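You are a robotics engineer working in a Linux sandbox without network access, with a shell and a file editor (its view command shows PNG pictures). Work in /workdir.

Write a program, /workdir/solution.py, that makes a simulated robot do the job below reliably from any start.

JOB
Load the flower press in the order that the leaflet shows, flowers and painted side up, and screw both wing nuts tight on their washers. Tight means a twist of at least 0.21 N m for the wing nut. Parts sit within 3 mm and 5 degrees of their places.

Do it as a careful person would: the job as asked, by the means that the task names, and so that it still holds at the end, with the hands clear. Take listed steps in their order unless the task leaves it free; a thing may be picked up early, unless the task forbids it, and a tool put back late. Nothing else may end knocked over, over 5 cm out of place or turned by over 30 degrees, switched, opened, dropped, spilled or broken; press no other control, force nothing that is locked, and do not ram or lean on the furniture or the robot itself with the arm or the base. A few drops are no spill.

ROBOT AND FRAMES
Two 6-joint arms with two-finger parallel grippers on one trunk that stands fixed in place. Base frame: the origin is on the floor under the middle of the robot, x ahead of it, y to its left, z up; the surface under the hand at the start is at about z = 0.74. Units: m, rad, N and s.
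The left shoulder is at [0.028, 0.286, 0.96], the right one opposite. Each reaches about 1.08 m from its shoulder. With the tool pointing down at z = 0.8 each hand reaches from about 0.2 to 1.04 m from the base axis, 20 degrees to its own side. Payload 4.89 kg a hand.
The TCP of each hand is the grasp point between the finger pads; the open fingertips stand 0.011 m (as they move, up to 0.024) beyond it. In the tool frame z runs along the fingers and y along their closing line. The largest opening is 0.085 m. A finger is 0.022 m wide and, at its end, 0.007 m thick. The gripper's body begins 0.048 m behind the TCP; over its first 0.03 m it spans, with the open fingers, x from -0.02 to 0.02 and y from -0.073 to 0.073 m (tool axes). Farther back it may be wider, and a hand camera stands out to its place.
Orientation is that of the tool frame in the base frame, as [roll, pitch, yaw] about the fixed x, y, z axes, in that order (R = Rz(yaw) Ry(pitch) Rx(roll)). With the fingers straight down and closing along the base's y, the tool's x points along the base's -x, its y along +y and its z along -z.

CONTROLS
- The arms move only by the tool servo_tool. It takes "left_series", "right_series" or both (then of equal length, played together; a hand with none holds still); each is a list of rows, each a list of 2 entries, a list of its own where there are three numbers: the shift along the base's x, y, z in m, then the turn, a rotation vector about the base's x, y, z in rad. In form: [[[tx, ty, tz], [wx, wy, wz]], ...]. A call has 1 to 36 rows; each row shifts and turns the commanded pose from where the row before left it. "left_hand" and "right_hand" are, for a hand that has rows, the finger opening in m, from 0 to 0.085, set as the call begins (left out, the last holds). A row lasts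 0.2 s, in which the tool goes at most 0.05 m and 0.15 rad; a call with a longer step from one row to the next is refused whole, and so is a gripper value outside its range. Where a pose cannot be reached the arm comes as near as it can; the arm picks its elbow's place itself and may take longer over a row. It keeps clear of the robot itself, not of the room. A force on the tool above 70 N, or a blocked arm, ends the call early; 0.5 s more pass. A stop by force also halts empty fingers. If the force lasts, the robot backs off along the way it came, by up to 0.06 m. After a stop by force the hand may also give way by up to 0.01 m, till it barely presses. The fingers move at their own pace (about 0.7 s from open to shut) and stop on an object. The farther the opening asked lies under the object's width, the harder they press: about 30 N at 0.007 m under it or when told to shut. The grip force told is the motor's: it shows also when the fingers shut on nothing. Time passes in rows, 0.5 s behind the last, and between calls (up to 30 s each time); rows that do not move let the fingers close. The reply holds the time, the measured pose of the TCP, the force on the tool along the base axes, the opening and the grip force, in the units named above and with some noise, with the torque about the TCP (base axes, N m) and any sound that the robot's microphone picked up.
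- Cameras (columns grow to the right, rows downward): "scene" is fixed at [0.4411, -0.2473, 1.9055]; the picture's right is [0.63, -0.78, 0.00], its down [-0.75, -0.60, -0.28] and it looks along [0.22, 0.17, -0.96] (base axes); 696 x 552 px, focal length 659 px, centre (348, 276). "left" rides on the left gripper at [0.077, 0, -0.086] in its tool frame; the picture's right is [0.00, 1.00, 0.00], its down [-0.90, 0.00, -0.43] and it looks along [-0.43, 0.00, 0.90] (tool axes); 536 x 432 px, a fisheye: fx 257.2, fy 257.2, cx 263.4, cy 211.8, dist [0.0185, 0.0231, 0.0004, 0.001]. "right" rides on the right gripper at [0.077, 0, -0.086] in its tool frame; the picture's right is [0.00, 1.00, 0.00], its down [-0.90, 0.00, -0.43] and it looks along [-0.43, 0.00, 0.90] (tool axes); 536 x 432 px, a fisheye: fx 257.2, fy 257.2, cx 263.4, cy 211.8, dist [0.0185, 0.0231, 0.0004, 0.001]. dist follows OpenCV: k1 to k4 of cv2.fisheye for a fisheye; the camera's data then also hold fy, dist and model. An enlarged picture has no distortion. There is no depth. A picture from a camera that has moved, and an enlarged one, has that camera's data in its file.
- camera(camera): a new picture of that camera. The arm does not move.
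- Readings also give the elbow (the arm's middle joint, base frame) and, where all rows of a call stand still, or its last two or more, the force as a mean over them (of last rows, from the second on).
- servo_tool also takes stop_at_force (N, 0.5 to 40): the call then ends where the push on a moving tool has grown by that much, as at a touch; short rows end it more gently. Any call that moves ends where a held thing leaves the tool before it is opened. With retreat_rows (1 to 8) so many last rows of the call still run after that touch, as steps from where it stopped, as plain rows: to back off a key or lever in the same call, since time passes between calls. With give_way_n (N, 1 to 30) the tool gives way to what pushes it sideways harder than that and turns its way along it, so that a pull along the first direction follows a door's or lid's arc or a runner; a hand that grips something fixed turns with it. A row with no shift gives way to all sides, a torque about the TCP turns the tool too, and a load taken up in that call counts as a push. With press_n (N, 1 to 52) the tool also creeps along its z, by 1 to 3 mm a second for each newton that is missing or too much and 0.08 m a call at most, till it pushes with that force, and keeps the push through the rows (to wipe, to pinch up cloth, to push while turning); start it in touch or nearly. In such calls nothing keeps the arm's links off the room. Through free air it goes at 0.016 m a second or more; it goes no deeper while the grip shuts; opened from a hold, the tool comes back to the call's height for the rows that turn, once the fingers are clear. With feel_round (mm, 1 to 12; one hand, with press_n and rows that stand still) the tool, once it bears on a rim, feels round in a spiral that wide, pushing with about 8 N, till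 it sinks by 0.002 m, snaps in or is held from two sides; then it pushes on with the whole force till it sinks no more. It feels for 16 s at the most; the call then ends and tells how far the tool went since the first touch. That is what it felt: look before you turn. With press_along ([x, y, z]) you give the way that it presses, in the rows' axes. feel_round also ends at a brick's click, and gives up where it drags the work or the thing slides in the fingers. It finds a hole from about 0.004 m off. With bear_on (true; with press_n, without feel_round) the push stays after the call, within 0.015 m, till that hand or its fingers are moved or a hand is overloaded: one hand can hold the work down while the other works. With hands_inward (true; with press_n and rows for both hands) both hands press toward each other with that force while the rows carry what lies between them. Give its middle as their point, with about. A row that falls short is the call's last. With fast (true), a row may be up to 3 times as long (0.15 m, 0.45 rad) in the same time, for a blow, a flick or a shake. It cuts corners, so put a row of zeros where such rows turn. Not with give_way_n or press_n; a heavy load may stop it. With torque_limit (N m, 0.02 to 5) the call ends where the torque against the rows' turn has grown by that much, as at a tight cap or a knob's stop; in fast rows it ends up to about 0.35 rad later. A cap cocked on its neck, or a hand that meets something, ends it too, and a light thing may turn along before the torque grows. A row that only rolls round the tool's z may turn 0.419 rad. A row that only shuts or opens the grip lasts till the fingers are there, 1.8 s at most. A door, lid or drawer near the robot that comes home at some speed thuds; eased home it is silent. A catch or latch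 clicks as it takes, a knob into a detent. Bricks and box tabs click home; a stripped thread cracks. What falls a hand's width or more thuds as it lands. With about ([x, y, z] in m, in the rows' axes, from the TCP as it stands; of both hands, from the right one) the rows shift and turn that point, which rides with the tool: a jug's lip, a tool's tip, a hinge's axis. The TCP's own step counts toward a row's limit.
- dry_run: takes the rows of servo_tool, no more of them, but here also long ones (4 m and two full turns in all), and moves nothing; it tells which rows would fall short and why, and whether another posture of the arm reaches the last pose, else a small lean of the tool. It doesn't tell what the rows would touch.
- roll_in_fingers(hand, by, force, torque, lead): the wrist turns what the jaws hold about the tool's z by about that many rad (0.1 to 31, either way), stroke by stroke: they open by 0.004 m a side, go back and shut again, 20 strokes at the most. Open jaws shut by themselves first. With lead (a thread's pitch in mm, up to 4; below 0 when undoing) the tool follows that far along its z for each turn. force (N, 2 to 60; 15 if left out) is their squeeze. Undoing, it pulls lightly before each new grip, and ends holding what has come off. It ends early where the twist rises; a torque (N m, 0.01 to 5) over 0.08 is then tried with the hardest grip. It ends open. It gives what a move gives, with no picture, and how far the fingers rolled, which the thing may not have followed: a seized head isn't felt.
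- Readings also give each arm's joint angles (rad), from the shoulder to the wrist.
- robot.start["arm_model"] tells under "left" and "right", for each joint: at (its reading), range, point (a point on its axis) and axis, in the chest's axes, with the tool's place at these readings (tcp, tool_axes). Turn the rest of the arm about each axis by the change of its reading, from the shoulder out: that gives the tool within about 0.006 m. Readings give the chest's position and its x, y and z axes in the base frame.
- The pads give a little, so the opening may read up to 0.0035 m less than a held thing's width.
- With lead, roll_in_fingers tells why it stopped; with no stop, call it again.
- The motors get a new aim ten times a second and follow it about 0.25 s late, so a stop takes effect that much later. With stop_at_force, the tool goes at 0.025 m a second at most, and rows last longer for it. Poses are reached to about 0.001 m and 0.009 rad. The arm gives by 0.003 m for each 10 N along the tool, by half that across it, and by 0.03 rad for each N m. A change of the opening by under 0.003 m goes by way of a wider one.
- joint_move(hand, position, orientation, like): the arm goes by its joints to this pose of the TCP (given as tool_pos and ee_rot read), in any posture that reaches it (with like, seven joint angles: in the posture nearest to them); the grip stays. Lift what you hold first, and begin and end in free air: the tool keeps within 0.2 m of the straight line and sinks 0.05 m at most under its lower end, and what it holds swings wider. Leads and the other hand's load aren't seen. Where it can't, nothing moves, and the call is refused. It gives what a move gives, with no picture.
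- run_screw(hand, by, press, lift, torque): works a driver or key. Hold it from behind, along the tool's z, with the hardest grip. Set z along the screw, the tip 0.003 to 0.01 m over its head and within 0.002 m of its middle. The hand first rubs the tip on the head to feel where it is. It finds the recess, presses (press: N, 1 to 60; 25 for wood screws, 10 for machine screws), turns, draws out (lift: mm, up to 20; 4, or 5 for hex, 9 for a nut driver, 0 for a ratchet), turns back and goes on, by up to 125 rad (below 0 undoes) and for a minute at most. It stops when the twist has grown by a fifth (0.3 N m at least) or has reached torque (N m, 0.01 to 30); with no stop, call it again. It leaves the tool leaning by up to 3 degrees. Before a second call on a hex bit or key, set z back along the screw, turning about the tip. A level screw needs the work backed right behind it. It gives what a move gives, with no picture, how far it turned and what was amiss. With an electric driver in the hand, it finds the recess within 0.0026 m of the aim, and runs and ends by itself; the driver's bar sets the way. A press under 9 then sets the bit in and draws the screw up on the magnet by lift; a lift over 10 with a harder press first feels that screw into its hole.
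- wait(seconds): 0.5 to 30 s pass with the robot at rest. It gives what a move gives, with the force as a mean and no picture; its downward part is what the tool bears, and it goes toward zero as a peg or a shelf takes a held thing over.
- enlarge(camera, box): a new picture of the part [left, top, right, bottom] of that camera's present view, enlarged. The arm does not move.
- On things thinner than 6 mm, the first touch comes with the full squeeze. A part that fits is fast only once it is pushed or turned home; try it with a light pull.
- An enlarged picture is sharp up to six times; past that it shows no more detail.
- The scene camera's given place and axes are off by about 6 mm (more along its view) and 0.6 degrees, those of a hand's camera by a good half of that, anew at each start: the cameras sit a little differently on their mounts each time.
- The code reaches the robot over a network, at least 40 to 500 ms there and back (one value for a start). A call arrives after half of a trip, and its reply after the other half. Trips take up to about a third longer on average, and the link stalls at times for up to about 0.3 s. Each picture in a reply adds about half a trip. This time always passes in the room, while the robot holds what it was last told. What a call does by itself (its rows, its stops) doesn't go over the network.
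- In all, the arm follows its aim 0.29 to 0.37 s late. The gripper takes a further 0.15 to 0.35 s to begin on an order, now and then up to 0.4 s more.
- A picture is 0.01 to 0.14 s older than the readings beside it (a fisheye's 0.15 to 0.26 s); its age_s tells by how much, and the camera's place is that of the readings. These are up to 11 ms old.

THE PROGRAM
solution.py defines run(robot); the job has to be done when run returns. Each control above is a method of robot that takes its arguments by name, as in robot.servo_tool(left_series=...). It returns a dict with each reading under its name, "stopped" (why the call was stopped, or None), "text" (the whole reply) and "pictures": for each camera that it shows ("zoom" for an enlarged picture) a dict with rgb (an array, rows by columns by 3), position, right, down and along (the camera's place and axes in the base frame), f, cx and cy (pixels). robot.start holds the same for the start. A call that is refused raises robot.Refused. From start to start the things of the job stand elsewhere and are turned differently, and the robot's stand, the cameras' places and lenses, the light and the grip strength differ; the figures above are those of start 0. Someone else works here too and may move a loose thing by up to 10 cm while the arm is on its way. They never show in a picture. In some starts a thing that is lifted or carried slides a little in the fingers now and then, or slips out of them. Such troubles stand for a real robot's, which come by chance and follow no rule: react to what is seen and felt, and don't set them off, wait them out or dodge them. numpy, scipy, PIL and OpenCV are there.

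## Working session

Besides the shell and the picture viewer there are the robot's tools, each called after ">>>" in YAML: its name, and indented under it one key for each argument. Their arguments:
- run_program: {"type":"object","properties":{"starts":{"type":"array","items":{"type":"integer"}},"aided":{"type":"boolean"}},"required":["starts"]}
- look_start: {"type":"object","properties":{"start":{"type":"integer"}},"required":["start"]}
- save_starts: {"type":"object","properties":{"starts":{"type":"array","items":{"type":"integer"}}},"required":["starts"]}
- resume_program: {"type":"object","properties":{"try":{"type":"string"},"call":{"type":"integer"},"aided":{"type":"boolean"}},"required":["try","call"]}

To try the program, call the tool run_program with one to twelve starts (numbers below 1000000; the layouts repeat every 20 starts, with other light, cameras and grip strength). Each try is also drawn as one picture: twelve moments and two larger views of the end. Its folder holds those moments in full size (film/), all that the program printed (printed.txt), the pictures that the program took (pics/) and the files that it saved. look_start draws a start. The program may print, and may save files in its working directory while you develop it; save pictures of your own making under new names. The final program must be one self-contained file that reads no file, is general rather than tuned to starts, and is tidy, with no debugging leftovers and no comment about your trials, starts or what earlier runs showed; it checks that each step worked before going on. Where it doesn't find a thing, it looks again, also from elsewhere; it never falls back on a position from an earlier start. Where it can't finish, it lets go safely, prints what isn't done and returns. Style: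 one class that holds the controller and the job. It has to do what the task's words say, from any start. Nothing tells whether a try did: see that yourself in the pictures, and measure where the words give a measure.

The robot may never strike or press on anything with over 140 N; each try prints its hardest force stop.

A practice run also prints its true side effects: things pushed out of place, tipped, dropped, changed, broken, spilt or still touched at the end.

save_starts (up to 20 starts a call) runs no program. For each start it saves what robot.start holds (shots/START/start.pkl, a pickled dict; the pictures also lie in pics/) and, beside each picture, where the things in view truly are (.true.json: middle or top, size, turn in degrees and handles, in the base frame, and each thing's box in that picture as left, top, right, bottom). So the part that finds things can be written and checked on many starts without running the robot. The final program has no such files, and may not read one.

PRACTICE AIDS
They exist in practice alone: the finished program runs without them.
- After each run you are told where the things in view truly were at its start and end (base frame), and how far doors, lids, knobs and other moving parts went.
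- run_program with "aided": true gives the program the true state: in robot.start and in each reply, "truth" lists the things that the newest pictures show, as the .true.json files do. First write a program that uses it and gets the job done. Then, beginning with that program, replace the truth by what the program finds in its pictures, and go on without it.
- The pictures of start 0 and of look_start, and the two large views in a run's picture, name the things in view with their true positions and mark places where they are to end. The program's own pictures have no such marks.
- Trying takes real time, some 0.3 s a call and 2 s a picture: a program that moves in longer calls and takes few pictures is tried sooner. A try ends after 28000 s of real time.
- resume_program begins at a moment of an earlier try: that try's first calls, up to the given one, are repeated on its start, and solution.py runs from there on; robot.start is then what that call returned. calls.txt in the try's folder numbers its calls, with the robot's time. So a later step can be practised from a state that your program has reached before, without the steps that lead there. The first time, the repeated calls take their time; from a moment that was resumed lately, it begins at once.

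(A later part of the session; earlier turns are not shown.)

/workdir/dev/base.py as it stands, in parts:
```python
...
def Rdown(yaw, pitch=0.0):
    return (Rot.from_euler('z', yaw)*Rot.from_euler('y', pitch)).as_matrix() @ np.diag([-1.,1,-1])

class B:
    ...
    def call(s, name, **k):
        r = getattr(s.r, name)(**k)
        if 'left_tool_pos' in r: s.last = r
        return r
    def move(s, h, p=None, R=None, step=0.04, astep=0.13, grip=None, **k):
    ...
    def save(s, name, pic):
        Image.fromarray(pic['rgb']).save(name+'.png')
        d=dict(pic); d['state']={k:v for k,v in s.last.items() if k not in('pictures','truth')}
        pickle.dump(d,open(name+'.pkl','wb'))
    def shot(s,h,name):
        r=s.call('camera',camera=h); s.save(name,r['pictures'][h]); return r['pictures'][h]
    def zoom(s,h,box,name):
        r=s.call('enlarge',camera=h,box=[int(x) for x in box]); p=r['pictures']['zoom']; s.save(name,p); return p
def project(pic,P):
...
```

>>> run_program:
  starts: [0]
  aided: true

```text
start 0: the program ran to its end; ended at 21 s after 26 calls; force stops 0; side effects: none; picture: runs/002_start0/film.png
truly, at the start (base frame, m): flower press base middle [0.777, -0.057, 0.77], turned 37.0 degrees; corrugated spacer middle [0.726, 0.104, 0.764], turned -3.0 degrees; flower blotter middle [0.73, 0.182, 0.763], turned -3.0 degrees; pink blotter middle [0.719, -0.217, 0.763], turned -2.0 degrees; corrugated spacer middle [0.716, -0.295, 0.764], turned -2.0 degrees; flower blotter middle [0.709, -0.451, 0.763], turned -2.0 degrees; pink blotter middle [0.739, 0.338, 0.763], turned -3.0 degrees; corrugated spacer middle [0.735, 0.26, 0.764], turned -3.0 degrees; press top board middle [0.713, -0.373, 0.767], turned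 -2.0 degrees; washer middle [0.609, 0.128, 0.762], turned -93.0 degrees; washer middle [0.6, -0.229, 0.762], turned -92.0 degrees; wing nut middle [0.741, 0.455, 0.749], turned -106.0 degrees; wing nut middle [0.768, -0.568, 0.749], turned -155.0 degrees; blotter tray middle [0.711, 0.222, 0.753], turned -93.0 degrees; spacer tray middle [0.692, -0.333, 0.753], turned -92.0 degrees; flower press leaflet middle [1.0, -0.016, 0.873], turned -88.0 degrees
truly, at the end (base frame, m): flower press base middle [0.777, -0.057, 0.77], turned 37.0 degrees; corrugated spacer middle [0.726, 0.104, 0.764], turned -3.0 degrees; flower blotter middle [0.73, 0.182, 0.763], turned -3.0 degrees; pink blotter middle [0.719, -0.217, 0.763], turned -2.0 degrees; corrugated spacer middle [0.716, -0.295, 0.764], turned -2.0 degrees; flower blotter middle [0.709, -0.451, 0.763], turned -2.0 degrees; pink blotter middle [0.739, 0.338, 0.763], turned -3.0 degrees; corrugated spacer middle [0.735, 0.26, 0.764], turned -3.0 degrees; press top board middle [0.713, -0.373, 0.767], turned -2.0 degrees; washer middle [0.609, 0.128, 0.762], turned -93.0 degrees; washer middle [0.6, -0.229, 0.762], turned -92.0 degrees; wing nut middle [0.741, 0.455, 0.749], turned -106.0 degrees; wing nut middle [0.768, -0.568, 0.749], turned -155.0 degrees; blotter tray middle [0.711, 0.222, 0.753], turned -93.0 degrees; spacer tray middle [0.692, -0.333, 0.753], turned -92.0 degrees
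_pos: [0.5607, -0.3125, 1.0254]
right_ee_rot: [3.141, 0.0, -3.142]
right_wrist_force: [0.3, 0.0, -0.1]
right_wrist_torque: [-0.02, 0.01, 0.03]
right_width: 0.0853
right_grasp_force: 0.1
right_joint angles: [-0.052, 0.047, 0.0, 1.827, 1.874, 1.571, -0.052]
right_elbow: [0.0808, -0.4133, 1.3848]
left joints allow a turn about the tool's z of: [3.491, -2.618]
chest position: [0.0, -0.0, 0.9601]
chest axes: [[1.0, -0.0001, 0.0], [0.0001, 1.0, -0.0001], [0.0, 0.0001, 1.0]] ['stopped', 'text', 't', 'left_tool_pos', 'left_ee_rot', 'left_wrist_force', 'left_wrist_torque', 'left_width', 'left_grasp_force', 'left_joint angles', 'left_elbow', 'right_tool_pos', 'right_ee_rot', 'right_wrist_force', 'right_wrist_torque', 'right_width', 'right_grasp_force', 'right_joint angles', 'right_elbow', "left joints allow a turn about the tool's z of", 'chest position', 'chest axes', 'truth', 'pictures'] [] 3.300293445587158
{'position': array([5.6740e-01, 8.0000e-04, 1.0267e+00]), 'right': array([-0.0031,  1.    , -0.0051]), 'down': array([0.504 , 0.0059, 0.8637]), 'along': array([ 0.8637,  0.    , -0.504 ]), 'f': 303.9, 'cx': 289.8, 'cy': 186.2, 'age_s': 0.22, 'rgb': (536, 536, 3)}
{'position': array([ 0.7158, -0.106 ,  0.9555]), 'right': array([-0.6037,  0.7973,  0.0017]), 'down': array([0.7203, 0.5445, 0.4297]), 'along': array([ 0.3417,  0.2606, -0.9029]), 'f': 1277.0, 'cx': 253.0, 'cy': 827.5, 'age_s': 0.207, 'rgb': (536, 536, 3)}
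{'position': array([ 0.7158, -0.106 ,  0.9555]), 'right': array([-0.6034,  0.7974,  0.0016]), 'down': array([0.7204, 0.5443, 0.43  ]), 'along': array([ 0.342 ,  0.2606, -0.9028]), 'f': 1404.7, 'cx': 258.3, 'cy': -116.2, 'age_s': 0.229, 'rgb': (536, 536, 3)}
t: 20.1
left_tool_pos: [0.8012, 0.4523, 0.7979]
left_ee_rot: [3.138, 0.005, -3.141]
left_wrist_force: [0.0, 0.2, 0.0]
left_wrist_torque: [0.0, 0.01, 0.0]
left_width: 0.0851
left_grasp_force: 0.1
left_joint angles: [-0.225, 0.792, 0.0, 1.368, 2.168, 1.573, -0.223]
left_elbow: [0.3561, 0.4808, 1.2568]
right_tool_pos: [0.5608, -0.3127, 1.0253]
right_ee_rot: [3.141, 0.0, -3.142]
right_wrist_force: [-0.5, 0.6, 0.0]
right_wrist_torque: [-0.02, -0.03, -0.02]
right_width: 0.0853
right_grasp_force: 0.1
right_joint angles: [-0.054, 0.047, 0.0, 1.827, 1.874, 1.571, -0.052]
right_elbow: [0.0808, -0.4133, 1.3848]
left joints allow a turn about the tool's z of: [2.793, -3.142]
chest position: [0.0, 0.0001, 0.9601]
chest axes: [[1.0, -0.0001, 0.0], [0.0001, 1.0, -0.0001], [0.0, 0.0001, 1.0]]
51.117661237716675
```

```bash
cd /workdir; ls runs/002_start0 runs/002_start0/*/; head -c 1500 runs/002_start0/printed.txt; cat runs/002_start0/calls.txt | head -30
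cat > dev/mont.py <<'EOF'
import sys,numpy as np
from PIL import Image
out=sys.argv[1]; cols=int(sys.argv[2]); sz=int(sys.argv[3]); fs=sys.argv[4:]
ims=[Image.open(f).convert('RGB') for f in fs]
ims=[i.resize((sz,int(i.height*sz/i.width)),Image.LANCZOS) if sz else i for i in ims]
W=max(i.width for i in ims);H=max(i.height for i in ims)
o=Image.new('RGB',(W*cols,H*((len(ims)+cols-1)//cols)))
for k,i in enumerate(ims): o.paste(i,((k%cols)*W,(k//cols)*H))
o.save(out)
EOF
cd runs/002_start0; python3 ../../dev/mont.py /workdir/pics/m.png 2 0 leafq0.png leafq1.png leafq2.png leafq3.png; python3 -c "
from PIL import Image
Image.open('/workdir/pics/m.png').rotate(180).save('/workdir/pics/m.png')"
python3 ../../dev/mont.py /workdir/pics/m2.png 3 0 base0.png bolt0.png bolt1.png washer0.png washer1.png sheet1.png nut0.png nut1.png nut3.png
```

```text
runs/002_start0:
base0.pkl
base0.png
bolt0.pkl
bolt0.png
bolt1.pkl
bolt1.png
calls.txt
film
film.png
leaf0.pkl
leaf0.png
leaf1.pkl
leaf1.png
leaf_scene.pkl
leaf_scene.png
leafq0.pkl
leafq0.png
leafq1.pkl
leafq1.png
leafq2.pkl
leafq2.png
leafq3.pkl
leafq3.png
nut0.pkl
nut0.png
nut1.pkl
nut1.png
nut2.pkl
nut2.png
nut3.pkl
nut3.png
pics
printed.txt
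sheet1.pkl
sheet1.png
solution.py
tray0.pkl
tray0.png
tray1.pkl
tray1.png
washer0.pkl
washer0.png
washer1.pkl
washer1.png

runs/002_start0/film/:
00_0s.png
01_0s.png
02_7s.png
03_7s.png
04_7s.png
05_13s.png
06_13s.png
07_18s.png
08_18s.png
09_18s.png
10_21s.png
11_21s.png

runs/002_start0/pics/:
000_left.json
000_left.png
000_right.json
000_right.png
000_scene.json
000_scene.png
001_zoom.json
001_zoom.png
003_left.json
003_left.png
004_zoom.json
004_zoom.png
005_zoom.json
005_zoom.png
006_zoom.json
006_zoom.png
007_zoom.json
007_zoom.png
008_zoom.json
008_zoom.png
011_left.json
011_left.png
012_zoom.json
012_zoom.png
013_zoom.json
013_zoom.png
015_left.json
015_left.png
016_zoom.json
016_zoom.png
019_left.json
019_left.png
020_zoom.json
020_zoom.png
021_zoom.json
021_zoom.png
025_left.json
025_left.png
026_zoom.json
026_zoom.png
028_left.json
028_left.png
029_zoom.json
029_zoom.png
<class 'list'> [{'name': 'flower press base', 'centre': [0.777, -0.057, 0.77], 'size': [0.19, 0.09, 0.061], 'yaw': 37.0, 'tilt': 0, 'foot_top_z': [0.74, 0.801]}, {'name': 'corrugated spacer', 'centre': [0.726, 0.104, 0.764], 'size': [0.168, 0.054, 0.004], 'yaw': -3.0, 'tilt': 0, 'foot_top_z': [0.762, 0.766]}, {'name': 'flower blotter', 'centre': [0.73, 0.182, 0.763], 'size': [0.168, 0.054, 0.002], 'yaw': -3.0, 'tilt': 0, 'foot_top_z': [0.762, 0.764]}, {'name': 'pink blotter', 'centre': [0.719, -0.217, 0.763], 'size': [0.168, 0.054, 0.002], 'yaw': -2.0, 'tilt': 0, 'foot_top_z': [0.762, 0.764]}, {'name': 'corr
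t: 2.4
left_tool_pos: [0.6797, 0.0015, 0.9994]
left_ee_rot: [-3.14, 0.599, -3.138]
left_wrist_force: [-0.4, -0.2, 0.8]
left_wrist_torque: [0.02, 0.03, -0.03]
left_width: 0.0851
left_grasp_force: 0.1
left_joint angles: [0.503, 0.48, 0.0, 1.595, 2.615, 1.847, 0.429]
left_elbow: [0.228, 0.3184, 1.3324]
right_tool_pos: [0.5607, -0.3125, 1.0254]
right_ee_rot: [3.141, 0.0, -3.142]
right_wrist_force: [0.3, 0.0, -0.1]
right_wrist_torque: [-0.02, 0.01, 0.03]
right_width: 0.0853
right_grasp_force: 0.1
right_joint angles: [-0.052, 0.047, 0.0, 1.827, 1.874, 1.571, -0.052]
right_elbow: [0.0808, -0.4133, 1.3848]
left joints allow a turn about the tool's z of: [3.491, -2.618]
chest position: [0.0, -0.0, 0.9601]
chest axes: [[1.0, -0.0001, 0.0], [0.0001, 1.0, -0.0001], [0.0, 0.0001, 1.0]] ['stopped', 'text', 't', 'left_tool_pos', 'left_ee_rot', 'left_wrist_force', 'left_wrist_torque', 'l1 0.1 s enlarge
2 2.4 s servo_tool
3 2.6 s camera
4 2.9 s enlarge
5 3.3 s enlarge
6 3.7 s enlarge
7 4.1 s enlarge
8 4.5 s enlarge
9 6.9 s servo_tool
10 7.1 s camera
11 7.4 s enlarge
12 7.8 s enlarge
13 10.3 s servo_tool
14 10.4 s camera
15 10.8 s enlarge
16 12.6 s servo_tool
17 12.8 s camera
18 13.2 s enlarge
19 13.6 s enlarge
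20 16.0 s servo_tool
21 17.6 s servo_tool
22 17.8 s camera
23 18.1 s enlarge
24 20.1 s servo_tool
25 20.3 s camera
26 20.6 s enlarge
```

View /workdir/pics/m.png

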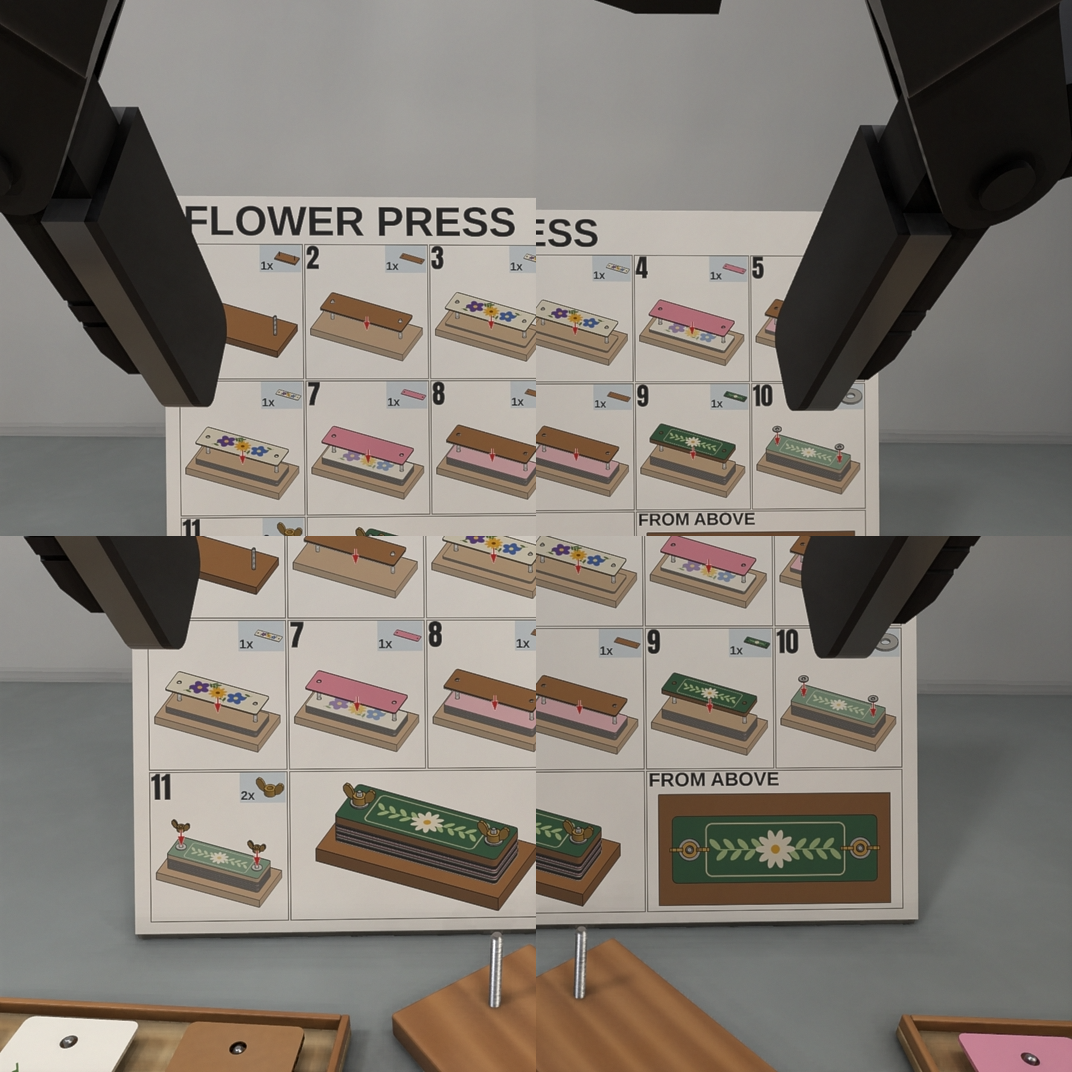

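View /workdir/pics/m2.png

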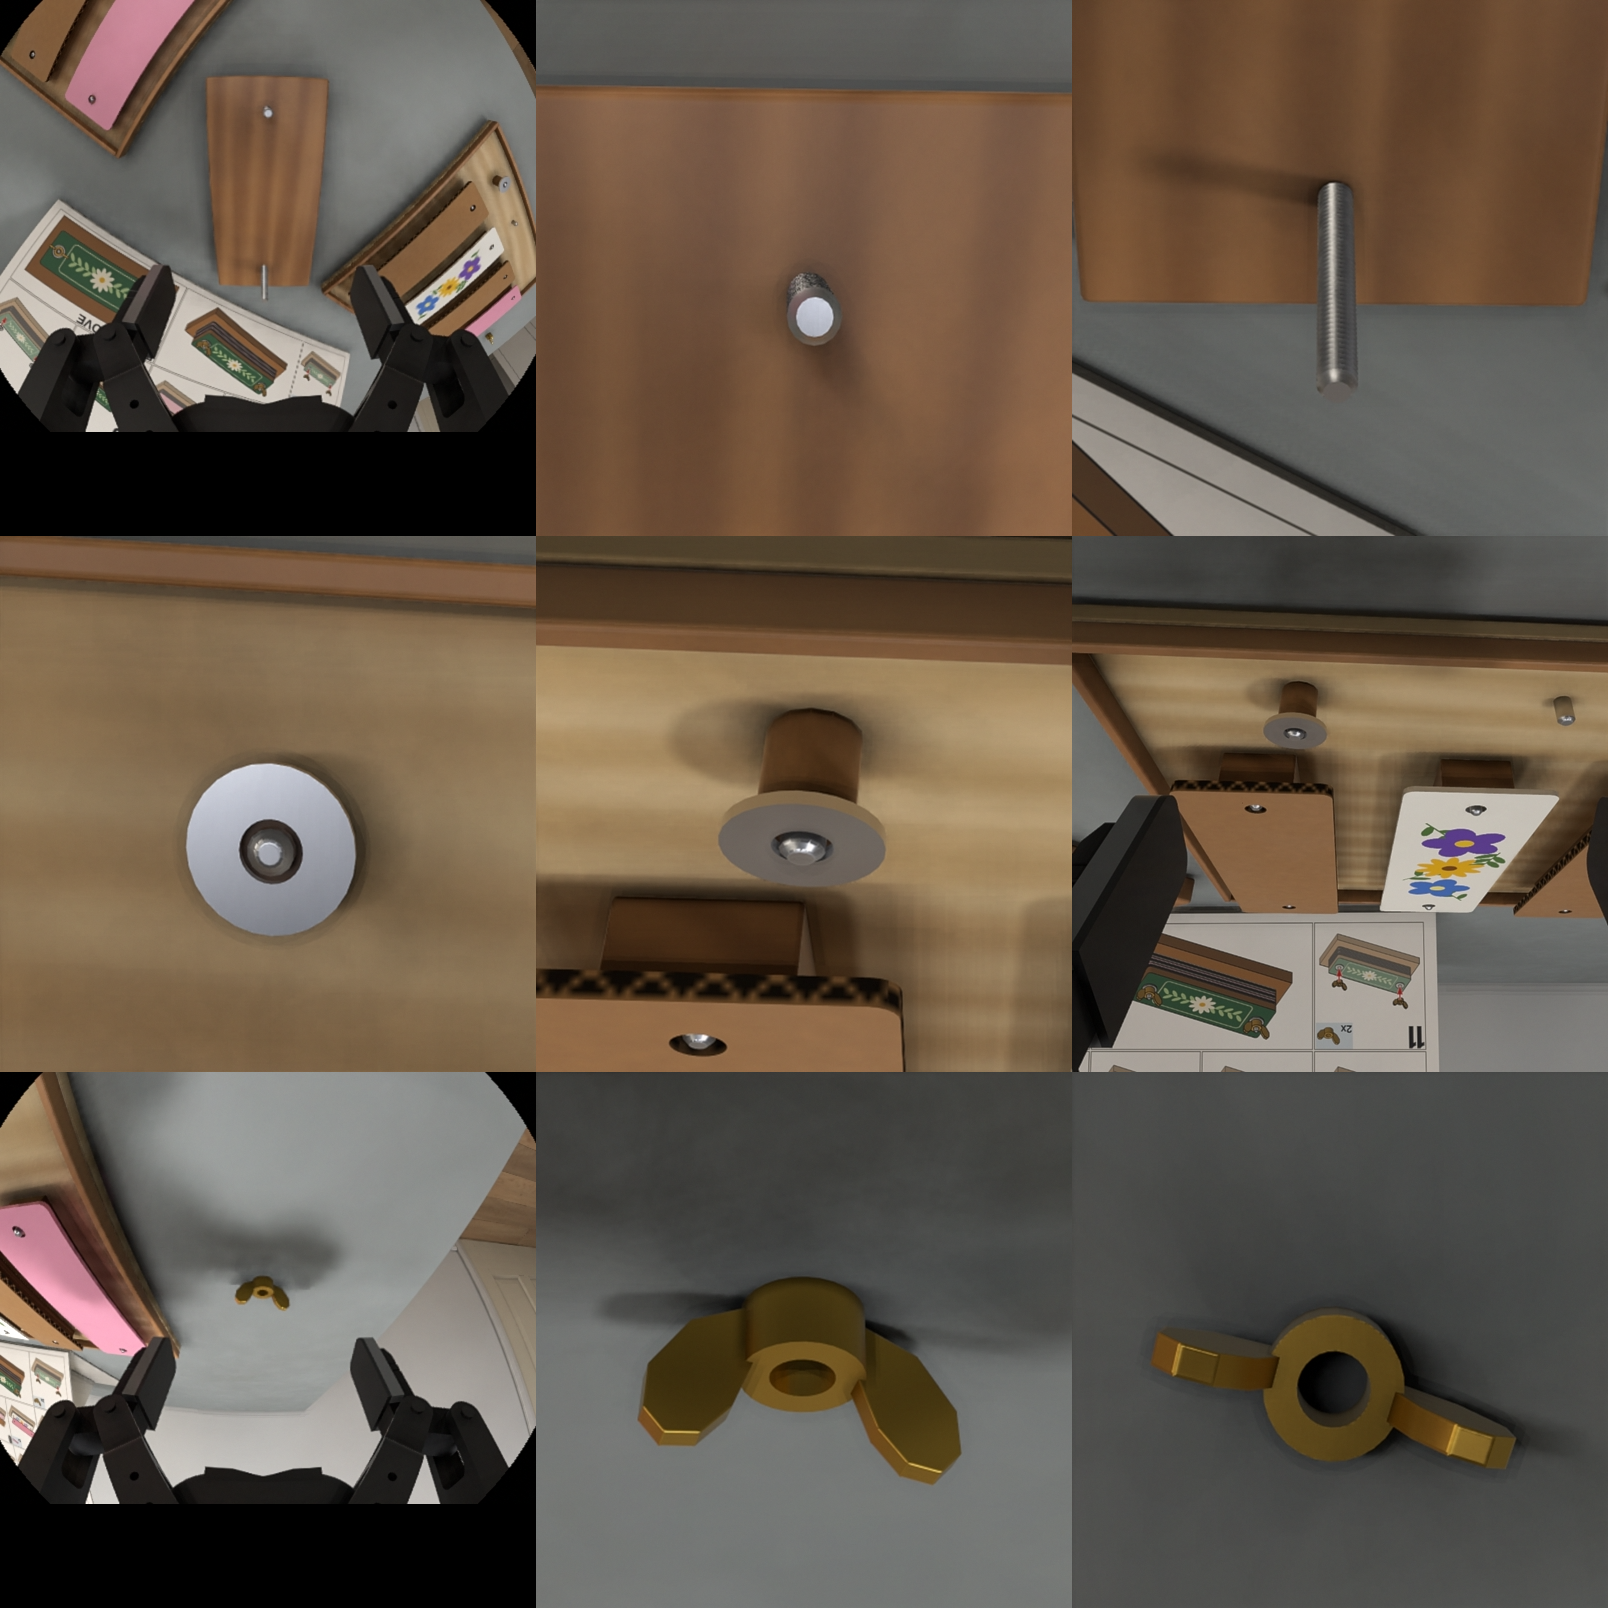

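```bash
cd /workdir; cat > dev/leaf.py <<'EOF'
import sys; sys.path.insert(0,'dev')
from base import *
import json
outs=[]
for i in range(20):
    s=pickle.load(open(f'shots/{i}/start.pkl','rb'))
    L=None
    for c in ('scene','left','right'):
        for t in json.load(open(f'shots/{i}/pics/000_{c}.true.json'))['things']:
            if 'leaflet' in t['name']: L=t
            if 'base' in t['name']: Bs=t
    print(i,L and (L['centre'],L['size'],L['yaw']),Bs['centre'],Bs['size'],Bs['foot_top_z'], s['pictures']['left']['f'],s['pictures']['left']['dist'])
    if L is None: outs.append(np.zeros((210,300,3),np.uint8)); continue
    a=np.radians(L['yaw']); u=np.array([np.cos(a),np.sin(a),0]); n=np.array([-np.sin(a),np.cos(a),0])
    c=np.array(L['centre']); foot=c-n*0.0965; foot[2]=0.74
    v=(n*np.sin(np.radians(28))+np.array([0,0,np.cos(np.radians(28))]))
    U,V=np.meshgrid(np.linspace(-.22,.22,300),np.linspace(.30,0,210))
    P=foot+U[...,None]*u+V[...,None]*v
    uv=project(s['pictures']['scene'],P.reshape(-1,3)).reshape(210,300,2).astype(np.float32)
    outs.append(cv2.remap(s['pictures']['scene']['rgb'],uv[...,0],uv[...,1],cv2.INTER_CUBIC))
Image.fromarray(np.vstack([np.hstack(outs[r*5:r*5+5]) for r in range(4)])).save('pics/m.png')
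o=[]
for i in range(20):
    s=pickle.load(open(f'shots/{i}/start.pkl','rb'))
    o.append(cv2.resize(s['pictures']['right' if i%2 else 'left']['rgb'],(322,260),interpolation=cv2.INTER_AREA))
Image.fromarray(np.vstack([np.hstack(o[r*5:r*5+5]) for r in range(4)])).save('pics/m2.png')
EOF
python3 dev/leaf.py
```

```text
0 ([1.0, -0.016, 0.873], [0.42, 0.193, 0.265], -88.0) [0.777, -0.057, 0.77] [0.19, 0.09, 0.061] [0.74, 0.801] 257.2 [0.0185 0.0231 0.0004 0.001 ]
1 ([0.909, -0.164, 0.873], [0.42, 0.193, 0.265], -84.0) [0.622, -0.094, 0.77] [0.19, 0.09, 0.061] [0.74, 0.801] 257.2 [0.0185 0.0231 0.0004 0.001 ]
2 ([0.931, -0.153, 0.873], [0.42, 0.193, 0.265], -97.0) [0.606, -0.1, 0.77] [0.19, 0.09, 0.061] [0.74, 0.801] 257.2 [0.0185 0.0231 0.0004 0.001 ]
3 None [0.71, -0.023, 0.77] [0.19, 0.09, 0.061] [0.74, 0.801] 257.2 [0.0185 0.0231 0.0004 0.001 ]
4 None [0.658, 0.087, 0.77] [0.19, 0.09, 0.061] [0.74, 0.801] 257.2 [0.0185 0.0231 0.0004 0.001 ]
5 ([0.909, 0.028, 0.873], [0.42, 0.193, 0.265], -95.0) [0.575, -0.084, 0.77] [0.19, 0.09, 0.061] [0.74, 0.801] 257.2 [0.0185 0.0231 0.0004 0.001 ]
6 None [0.761, -0.079, 0.77] [0.19, 0.09, 0.061] [0.74, 0.801] 257.2 [0.0185 0.0231 0.0004 0.001 ]
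7 ([0.897, 0.075, 0.873], [0.42, 0.193, 0.265], -91.0) [0.651, 0.041, 0.77] [0.19, 0.09, 0.061] [0.74, 0.801] 257.2 [0.0185 0.0231 0.0004 0.001 ]
8 None [0.763, 0.028, 0.77] [0.19, 0.09, 0.061] [0.74, 0.801] 257.2 [0.0185 0.0231 0.0004 0.001 ]
9 None [0.622, -0.058, 0.77] [0.19, 0.09, 0.061] [0.74, 0.801] 257.2 [0.0185 0.0231 0.0004 0.001 ]
10 None [0.573, -0.051, 0.77] [0.19, 0.09, 0.061] [0.74, 0.801] 257.2 [0.0185 0.0231 0.0004 0.001 ]
11 ([0.847, -0.191, 0.873], [0.42, 0.193, 0.265], -90.0) [0.43, -0.117, 0.77] [0.19, 0.09, 0.061] [0.74, 0.801] 257.2 [0.0185 0.0231 0.0004 0.001 ]
12 None [0.749, 0.054, 0.77] [0.19, 0.09, 0.061] [0.74, 0.801] 257.2 [0.0185 0.0231 0.0004 0.001 ]
13 None [0.572, -0.062, 0.77] [0.19, 0.09, 0.061] [0.74, 0.801] 257.2 [0.0185 0.0231 0.0004 0.001 ]
14 None [0.635, -0.116, 0.77] [0.19, 0.09, 0.061] [0.74, 0.801] 257.2 [0.0185 0.0231 0.0004 0.001 ]
15 None [0.755, -0.012, 0.77] [0.19, 0.09, 0.061] [0.74, 0.801] 257.2 [0.0185 0.0231 0.0004 0.001 ]
16 None [0.688, -0.11, 0.77] [0.19, 0.09, 0.061] [0.74, 0.801] 257.2 [0.0185 0.0231 0.0004 0.001 ]
17 ([0.954, 0.054, 0.873], [0.42, 0.193, 0.265], -88.0) [0.676, 0.022, 0.77] [0.19, 0.09, 0.061] [0.74, 0.801] 257.2 [0.0185 0.0231 0.0004 0.001 ]
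18 ([0.865, -0.081, 0.873], [0.42, 0.193, 0.265], -87.0) [0.57, 0.017, 0.77] [0.19, 0.09, 0.061] [0.74, 0.801] 257.2 [0.0185 0.0231 0.0004 0.001 ]
19 None [0.68, 0.012, 0.77] [0.19, 0.09, 0.061] [0.74, 0.801] 257.2 [0.0185 0.0231 0.0004 0.001 ]
```

View /workdir/pics/m.png

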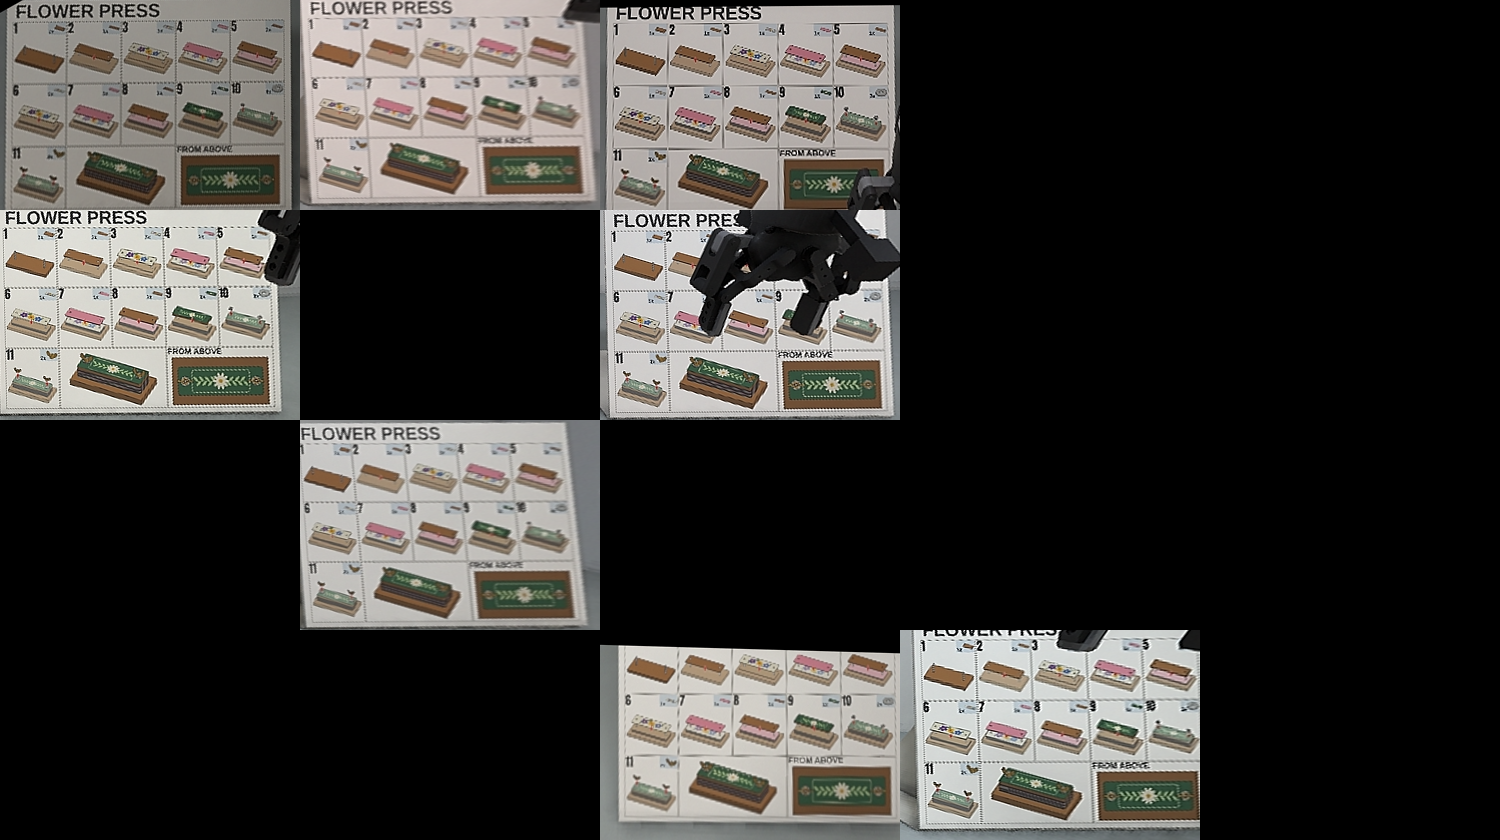

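View /workdir/pics/m2.png

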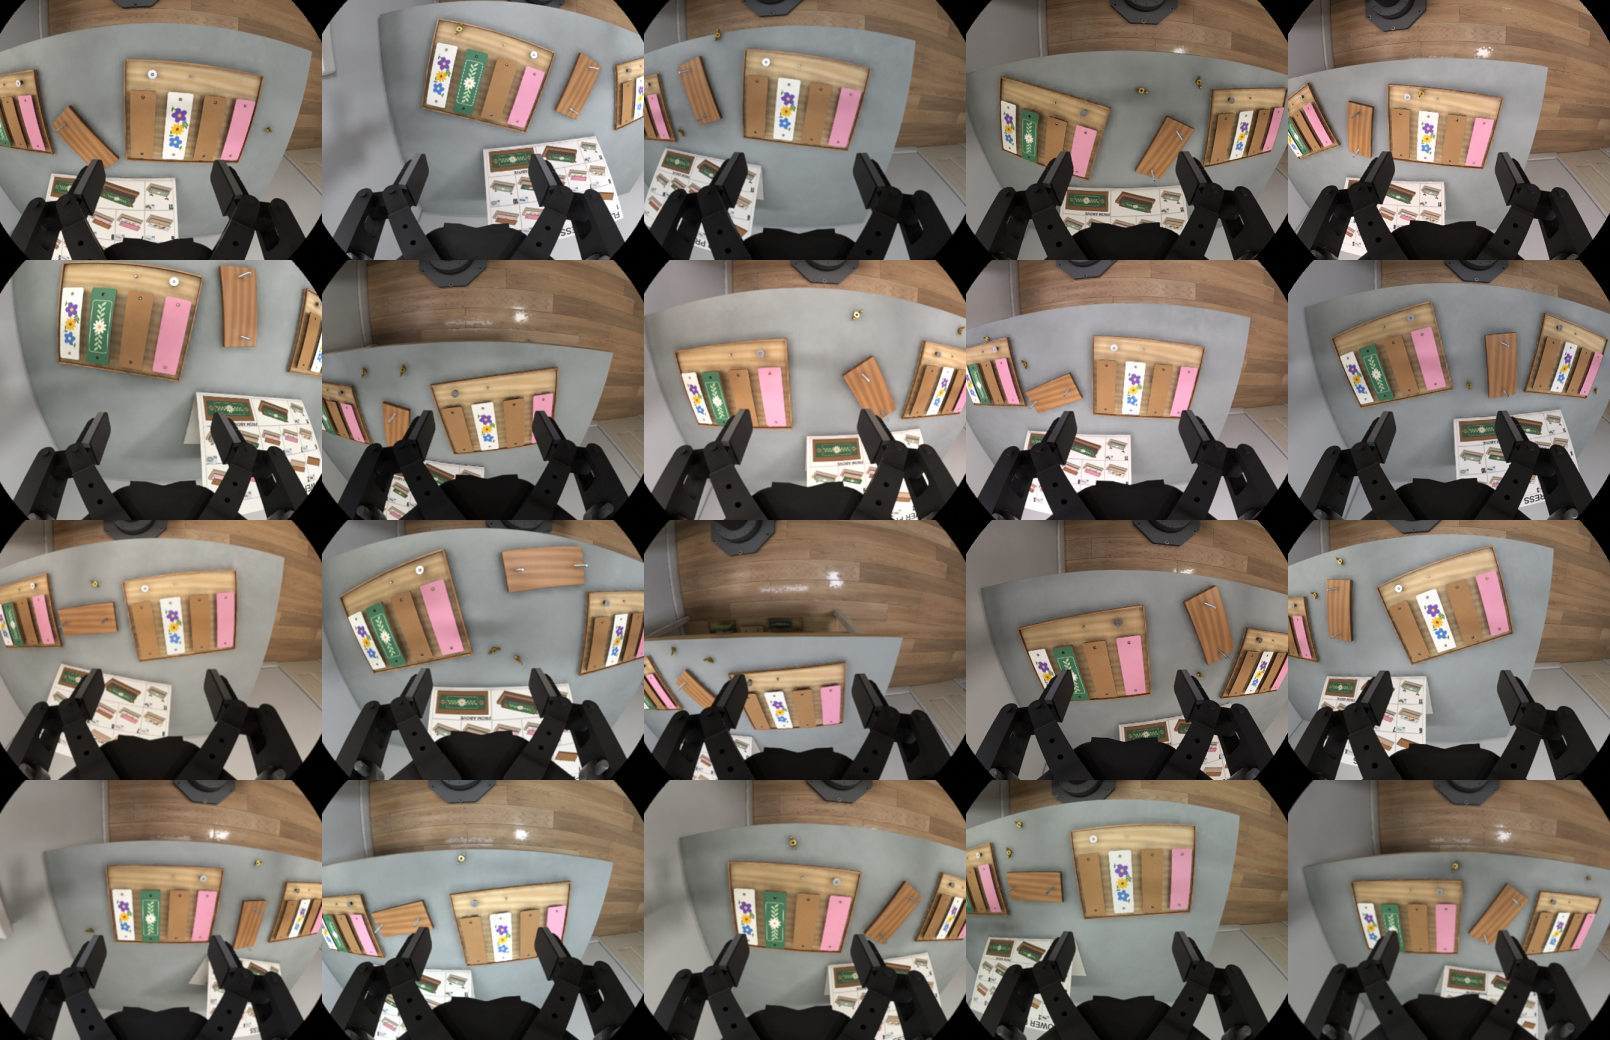

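```bash
cd /workdir; cat > dev/e2.py <<'EOF'
def run(robot):
    b=B(robot); h='left'
    def st(tag,r=None):
        r=r or b.last
        print(tag, r['t'], r[h+'_tool_pos'], r[h+'_ee_rot'], r[h+'_wrist_force'], r[h+'_wrist_torque'], r[h+'_width'], r[h+'_grasp_force'], r['stopped'])
    def rel(d,w=(0,0,0),n=1,still=0,**k):
        rows=[[(np.array(d)/n).tolist(),(np.array(w)/n).tolist()]]*n+[[[0,0,0],[0,0,0]]]*still
        return b.call('servo_tool',**{h+'_series':rows},**k)
    b.move(h,[0.60,0.0,0.80],Rdown(0)); st('a')
    b.call('wait',seconds=0.5); st('w')
    b.call('wait',seconds=2); st('w')
    for i in range(4): rel([0.0003,0,0]); st('x+.3')
    for i in range(4): rel([-0.0003,0,0]); st('x-.3')
    for i in range(4): rel([0,0.0003,0]); st('y+.3')
    for i in range(3): rel([0,0,0],[0,0,0.003]); st('rz')
    for w in (0.085,0.068,0.054,0.032,0.018,0.013,0.0):
        rel([0,0,0],still=2,left_hand=w)
        b.move(h,[0.60,0.0,0.77]); st('above')
        r=rel([0,0,-0.025],n=16,stop_at_force=2); st('touch %.3f'%w)
        b.call('wait',seconds=0.5); st('w')
        if w==0.085: print(r['text'])
        rel([0,0,0.01])
    b.move(h,[0.60,0.0,0.86],grip=0.085)
    # calibration views of the base
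    c=np.array([0.777,-0.057,0.80]); a=np.radians(37); u=np.array([np.cos(a),np.sin(a),0])
    k=0
    for yaw,pitch,off,z in [(37,0,0,0.86),(37,0,0.0,0.835),(-50,0,-0.0,0.86),(-50,0,0.07,0.86),(110,0,0,0.86),(37,-0.4,-0.03,0.86),(37,0.3,0.0,0.86)]:
        p=c+u*off; p[2]=z
        b.move(h,p,Rdown(np.radians(yaw),pitch)); b.call('wait',seconds=0.5); st('cal')
        pic=b.shot(h,f'cal{k}')
        for i,sg in enumerate((-1,1)):
            uv=project(pic,[c+sg*0.07*u])[0]
            b.zoom(h,[uv[0]-40,uv[1]-40,uv[0]+40,uv[1]+40],f'cal{k}_{i}')
        k+=1
    b.move(h,[0.726,0.104,0.82],Rdown(np.radians(-3)),grip=0.068); b.call('wait',seconds=0.5)
    pic=b.shot(h,'pre')
    u=np.array([np.cos(-0.052),np.sin(-0.052),0]); c=np.array([0.726,0.104,0.766])
    for i,sg in enumerate((-1,1)):
        uv=project(pic,[c+sg*0.07*u])[0]
        b.zoom(h,[uv[0]-45,uv[1]-45,uv[0]+45,uv[1]+45],f'pre_{i}')
    b.move(h,[0.726,0.104,0.776]); st('down')
    b.shot(h,'down')
    r=rel([0,0,0],left_hand=0.047); st('grip')
    r=rel([0,0,0],still=2); st('grip')
    r=rel([0,0,0.05],n=5,still=2); st('lift')
    pic=b.shot(h,'held')
    c[2]+=0.05
    for i,sg in enumerate((-1,1)):
        uv=project(pic,[c+sg*0.07*u])[0]
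        b.zoom(h,[uv[0]-45,uv[1]-45,uv[0]+45,uv[1]+45],f'held_{i}')
    print([t for t in b.last['truth'] if 'spacer' in t['name']])
EOF
cat dev/base.py dev/e2.py > solution.py
```

```text
(no output)
```

>>> run_program:
  starts: [0]
  aided: true

```text
start 0: the program ran to its end; ended at 120 s after 102 calls; force stops 0; side effects: press card a is still touched; picture: runs/003_start0/film.png
truly, at the start (base frame, m): flower press base middle [0.777, -0.057, 0.77], turned 37.0 degrees; corrugated spacer middle [0.726, 0.104, 0.764], turned -3.0 degrees; flower blotter middle [0.73, 0.182, 0.763], turned -3.0 degrees; pink blotter middle [0.719, -0.217, 0.763], turned -2.0 degrees; corrugated spacer middle [0.716, -0.295, 0.764], turned -2.0 degrees; flower blotter middle [0.709, -0.451, 0.763], turned -2.0 degrees; pink blotter middle [0.739, 0.338, 0.763], turned -3.0 degrees; corrugated spacer middle [0.735, 0.26, 0.764], turned -3.0 degrees; press top board middle [0.713, -0.373, 0.767], turned -2.0 degrees; washer middle [0.609, 0.128, 0.762], turned -93.0 degrees; washer middle [0.6, -0.229, 0.762], turned -92.0 degrees; wing nut middle [0.741, 0.455, 0.749], turned -106.0 degrees; wing nut middle [0.768, -0.568, 0.749], turned -155.0 degrees; blotter tray middle [0.711, 0.222, 0.753], turned -93.0 degrees; spacer tray middle [0.692, -0.333, 0.753], turned -92.0 degrees; flower press leaflet middle [1.0, -0.016, 0.873], turned -88.0 degrees
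truly, at the end (base frame, m): flower press base middle [0.777, -0.057, 0.77], turned 37.0 degrees; corrugated spacer middle [0.726, 0.104, 0.814], turned -3.0 degrees; flower blotter middle [0.73, 0.182, 0.763], turned -3.0 degrees; pink blotter middle [0.719, -0.217, 0.763], turned -2.0 degrees; corrugated spacer middle [0.716, -0.295, 0.764], turned -2.0 degrees; flower blotter middle [0.709, -0.451, 0.763], turned -2.0 degrees; pink blotter middle [0.739, 0.338, 0.763], turned -3.0 degrees; corrugated spacer middle [0.735, 0.26, 0.764], turned -3.0 degrees; press top board middle [0.713, -0.373, 0.767], turned -2.0 degrees; washer middle [0.609, 0.128, 0.762], turned -93.0 degrees; washer middle [0.6, -0.229, 0.762], turned -92.0 degrees; wing nut middle [0.741, 0.455, 0.749], turned -106.0 degrees; wing nut middle [0.768, -0.568, 0.749], turned -155.0 degrees; blotter tray middle [0.711, 0.222, 0.753], turned -93.0 degrees; flower press leaflet middle [1.0, -0.016, 0.873], turned -88.0 degrees; spacer tray middle [0.692, -0.333, 0.753], turned -92.0 degrees
nged by as much as was asked; the commanded pose now lies on the row's line, as far along as the tool got
w 65.3 [0.6005, 0.0002, 0.7644] [-3.142, 0.0, -3.133] [0.2, 0.8, 0.0] [0.0, 0.0, -0.01] 0.013 0.0 None
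above 69.2 [0.6003, 0.0004, 0.7706] [-3.14, 0.0, -3.133] [0.0, -0.2, 0.2] [-0.01, 0.01, 0.0] 0.0 21.8 None
touch 0.000 71.3 [0.6003, -0.0011, 0.764] [-3.142, 0.0, -3.133] [-0.3, 0.5, 1.5] [0.0, -0.02, -0.01] 0.0 21.3 stopped in row 7 (left hand): the force on the tool changed by as much as was asked; the commanded pose now lies on the row's line, as far along as the tool got
w 72.4 [0.6003, -0.0011, 0.764] [-3.14, 0.0, -3.133] [0.0, 0.6, -1.1] [0.0, 0.01, 0.0] 0.0 21.4 None
cal 78.0 [0.7776, -0.0564, 0.86] [-3.138, 0.0, -2.496] [0.8, 0.7, -0.3] [0.02, -0.01, -0.01] 0.0852 0.1 None
cal 81.3 [0.7769, -0.0582, 0.8348] [-3.142, -0.002, -2.496] [-0.8, 0.0, 0.6] [-0.02, 0.0, 0.04] 0.0852 0.1 None
cal 86.8 [0.7776, -0.0577, 0.8596] [-3.14, 0.0, 2.274] [0.1, -0.4, 0.1] [-0.04, 0.0, -0.01] 0.0852 0.1 None
cal 90.3 [0.8329, -0.0131, 0.8621] [3.138, 0.0, 2.264] [0.6, -0.1, -0.4] [-0.02, 0.0, 0.01] 0.0852 0.0 None
cal 97.8 [0.7774, -0.0583, 0.8578] [3.142, 0.003, -1.222] [0.0, -0.8, 0.3] [0.01, 0.03, 0.0] 0.0852 0.0 None
cal 103.1 [0.753, -0.0752, 0.8601] [-3.14, 0.398, -2.489] [0.1, -1.2, -0.7] [0.02, -0.03, 0.0] 0.0852 0.1 None
cal 107.3 [0.777, -0.0567, 0.8597] [-3.141, -0.3, -2.494] [-0.5, -0.5, -0.4] [-0.01, 0.01, -0.01] 0.0852 0.0 None
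down 113.9 [0.7267, 0.1036, 0.7776] [-3.136, -0.001, 3.086] [-0.8, 0.8, 0.8] [0.0, -0.02, 0.0] 0.0683 0.1 None
grip 115.7 [0.7266, 0.1036, 0.7777] [-3.136, -0.001, 3.086] [-0.3, 0.4, -0.7] [0.01, -0.01, 0.0] 0.054 23.0 None
grip 117.2 [0.7266, 0.1036, 0.7777] [-3.136, -0.001, 3.086] [-0.7, 0.2, -0.4] [0.01, -0.01, 0.01] 0.054 23.4 None
lift 119.4 [0.7263, 0.1036, 0.8278] [-3.136, -0.001, 3.086] [-0.6, -0.8, 0.3] [0.02, 0.02, 0.01] 0.054 23.3 None
[{'name': 'corrugated spacer', 'centre': [0.726, 0.104, 0.815], 'size': [0.168, 0.054, 0.004], 'yaw': -3.0, 'tilt': 1, 'foot_top_z': [0.812, 0.817]}, {'name': 'corrugated spacer', 'centre': [0.716, -0.295, 0.764], 'size': [0.168, 0.054, 0.004], 'yaw': -2.0, 'tilt': 0, 'foot_top_z': [0.762, 0.766]}, {'name': 'corrugated spacer', 'centre': [0.735, 0.26, 0.764], 'size': [0.168, 0.054, 0.004], 'yaw': -3.0, 'tilt': 0, 'foot_top_z': [0.762, 0.766]}, {'name': 'spacer tray', 'centre': [0.692, -0.333, 0.753], 'size': [0.32, 0.25, 0.026], 'yaw': -92.0, 'tilt': 0, 'foot_top_z': [0.74, 0.766]}]
```

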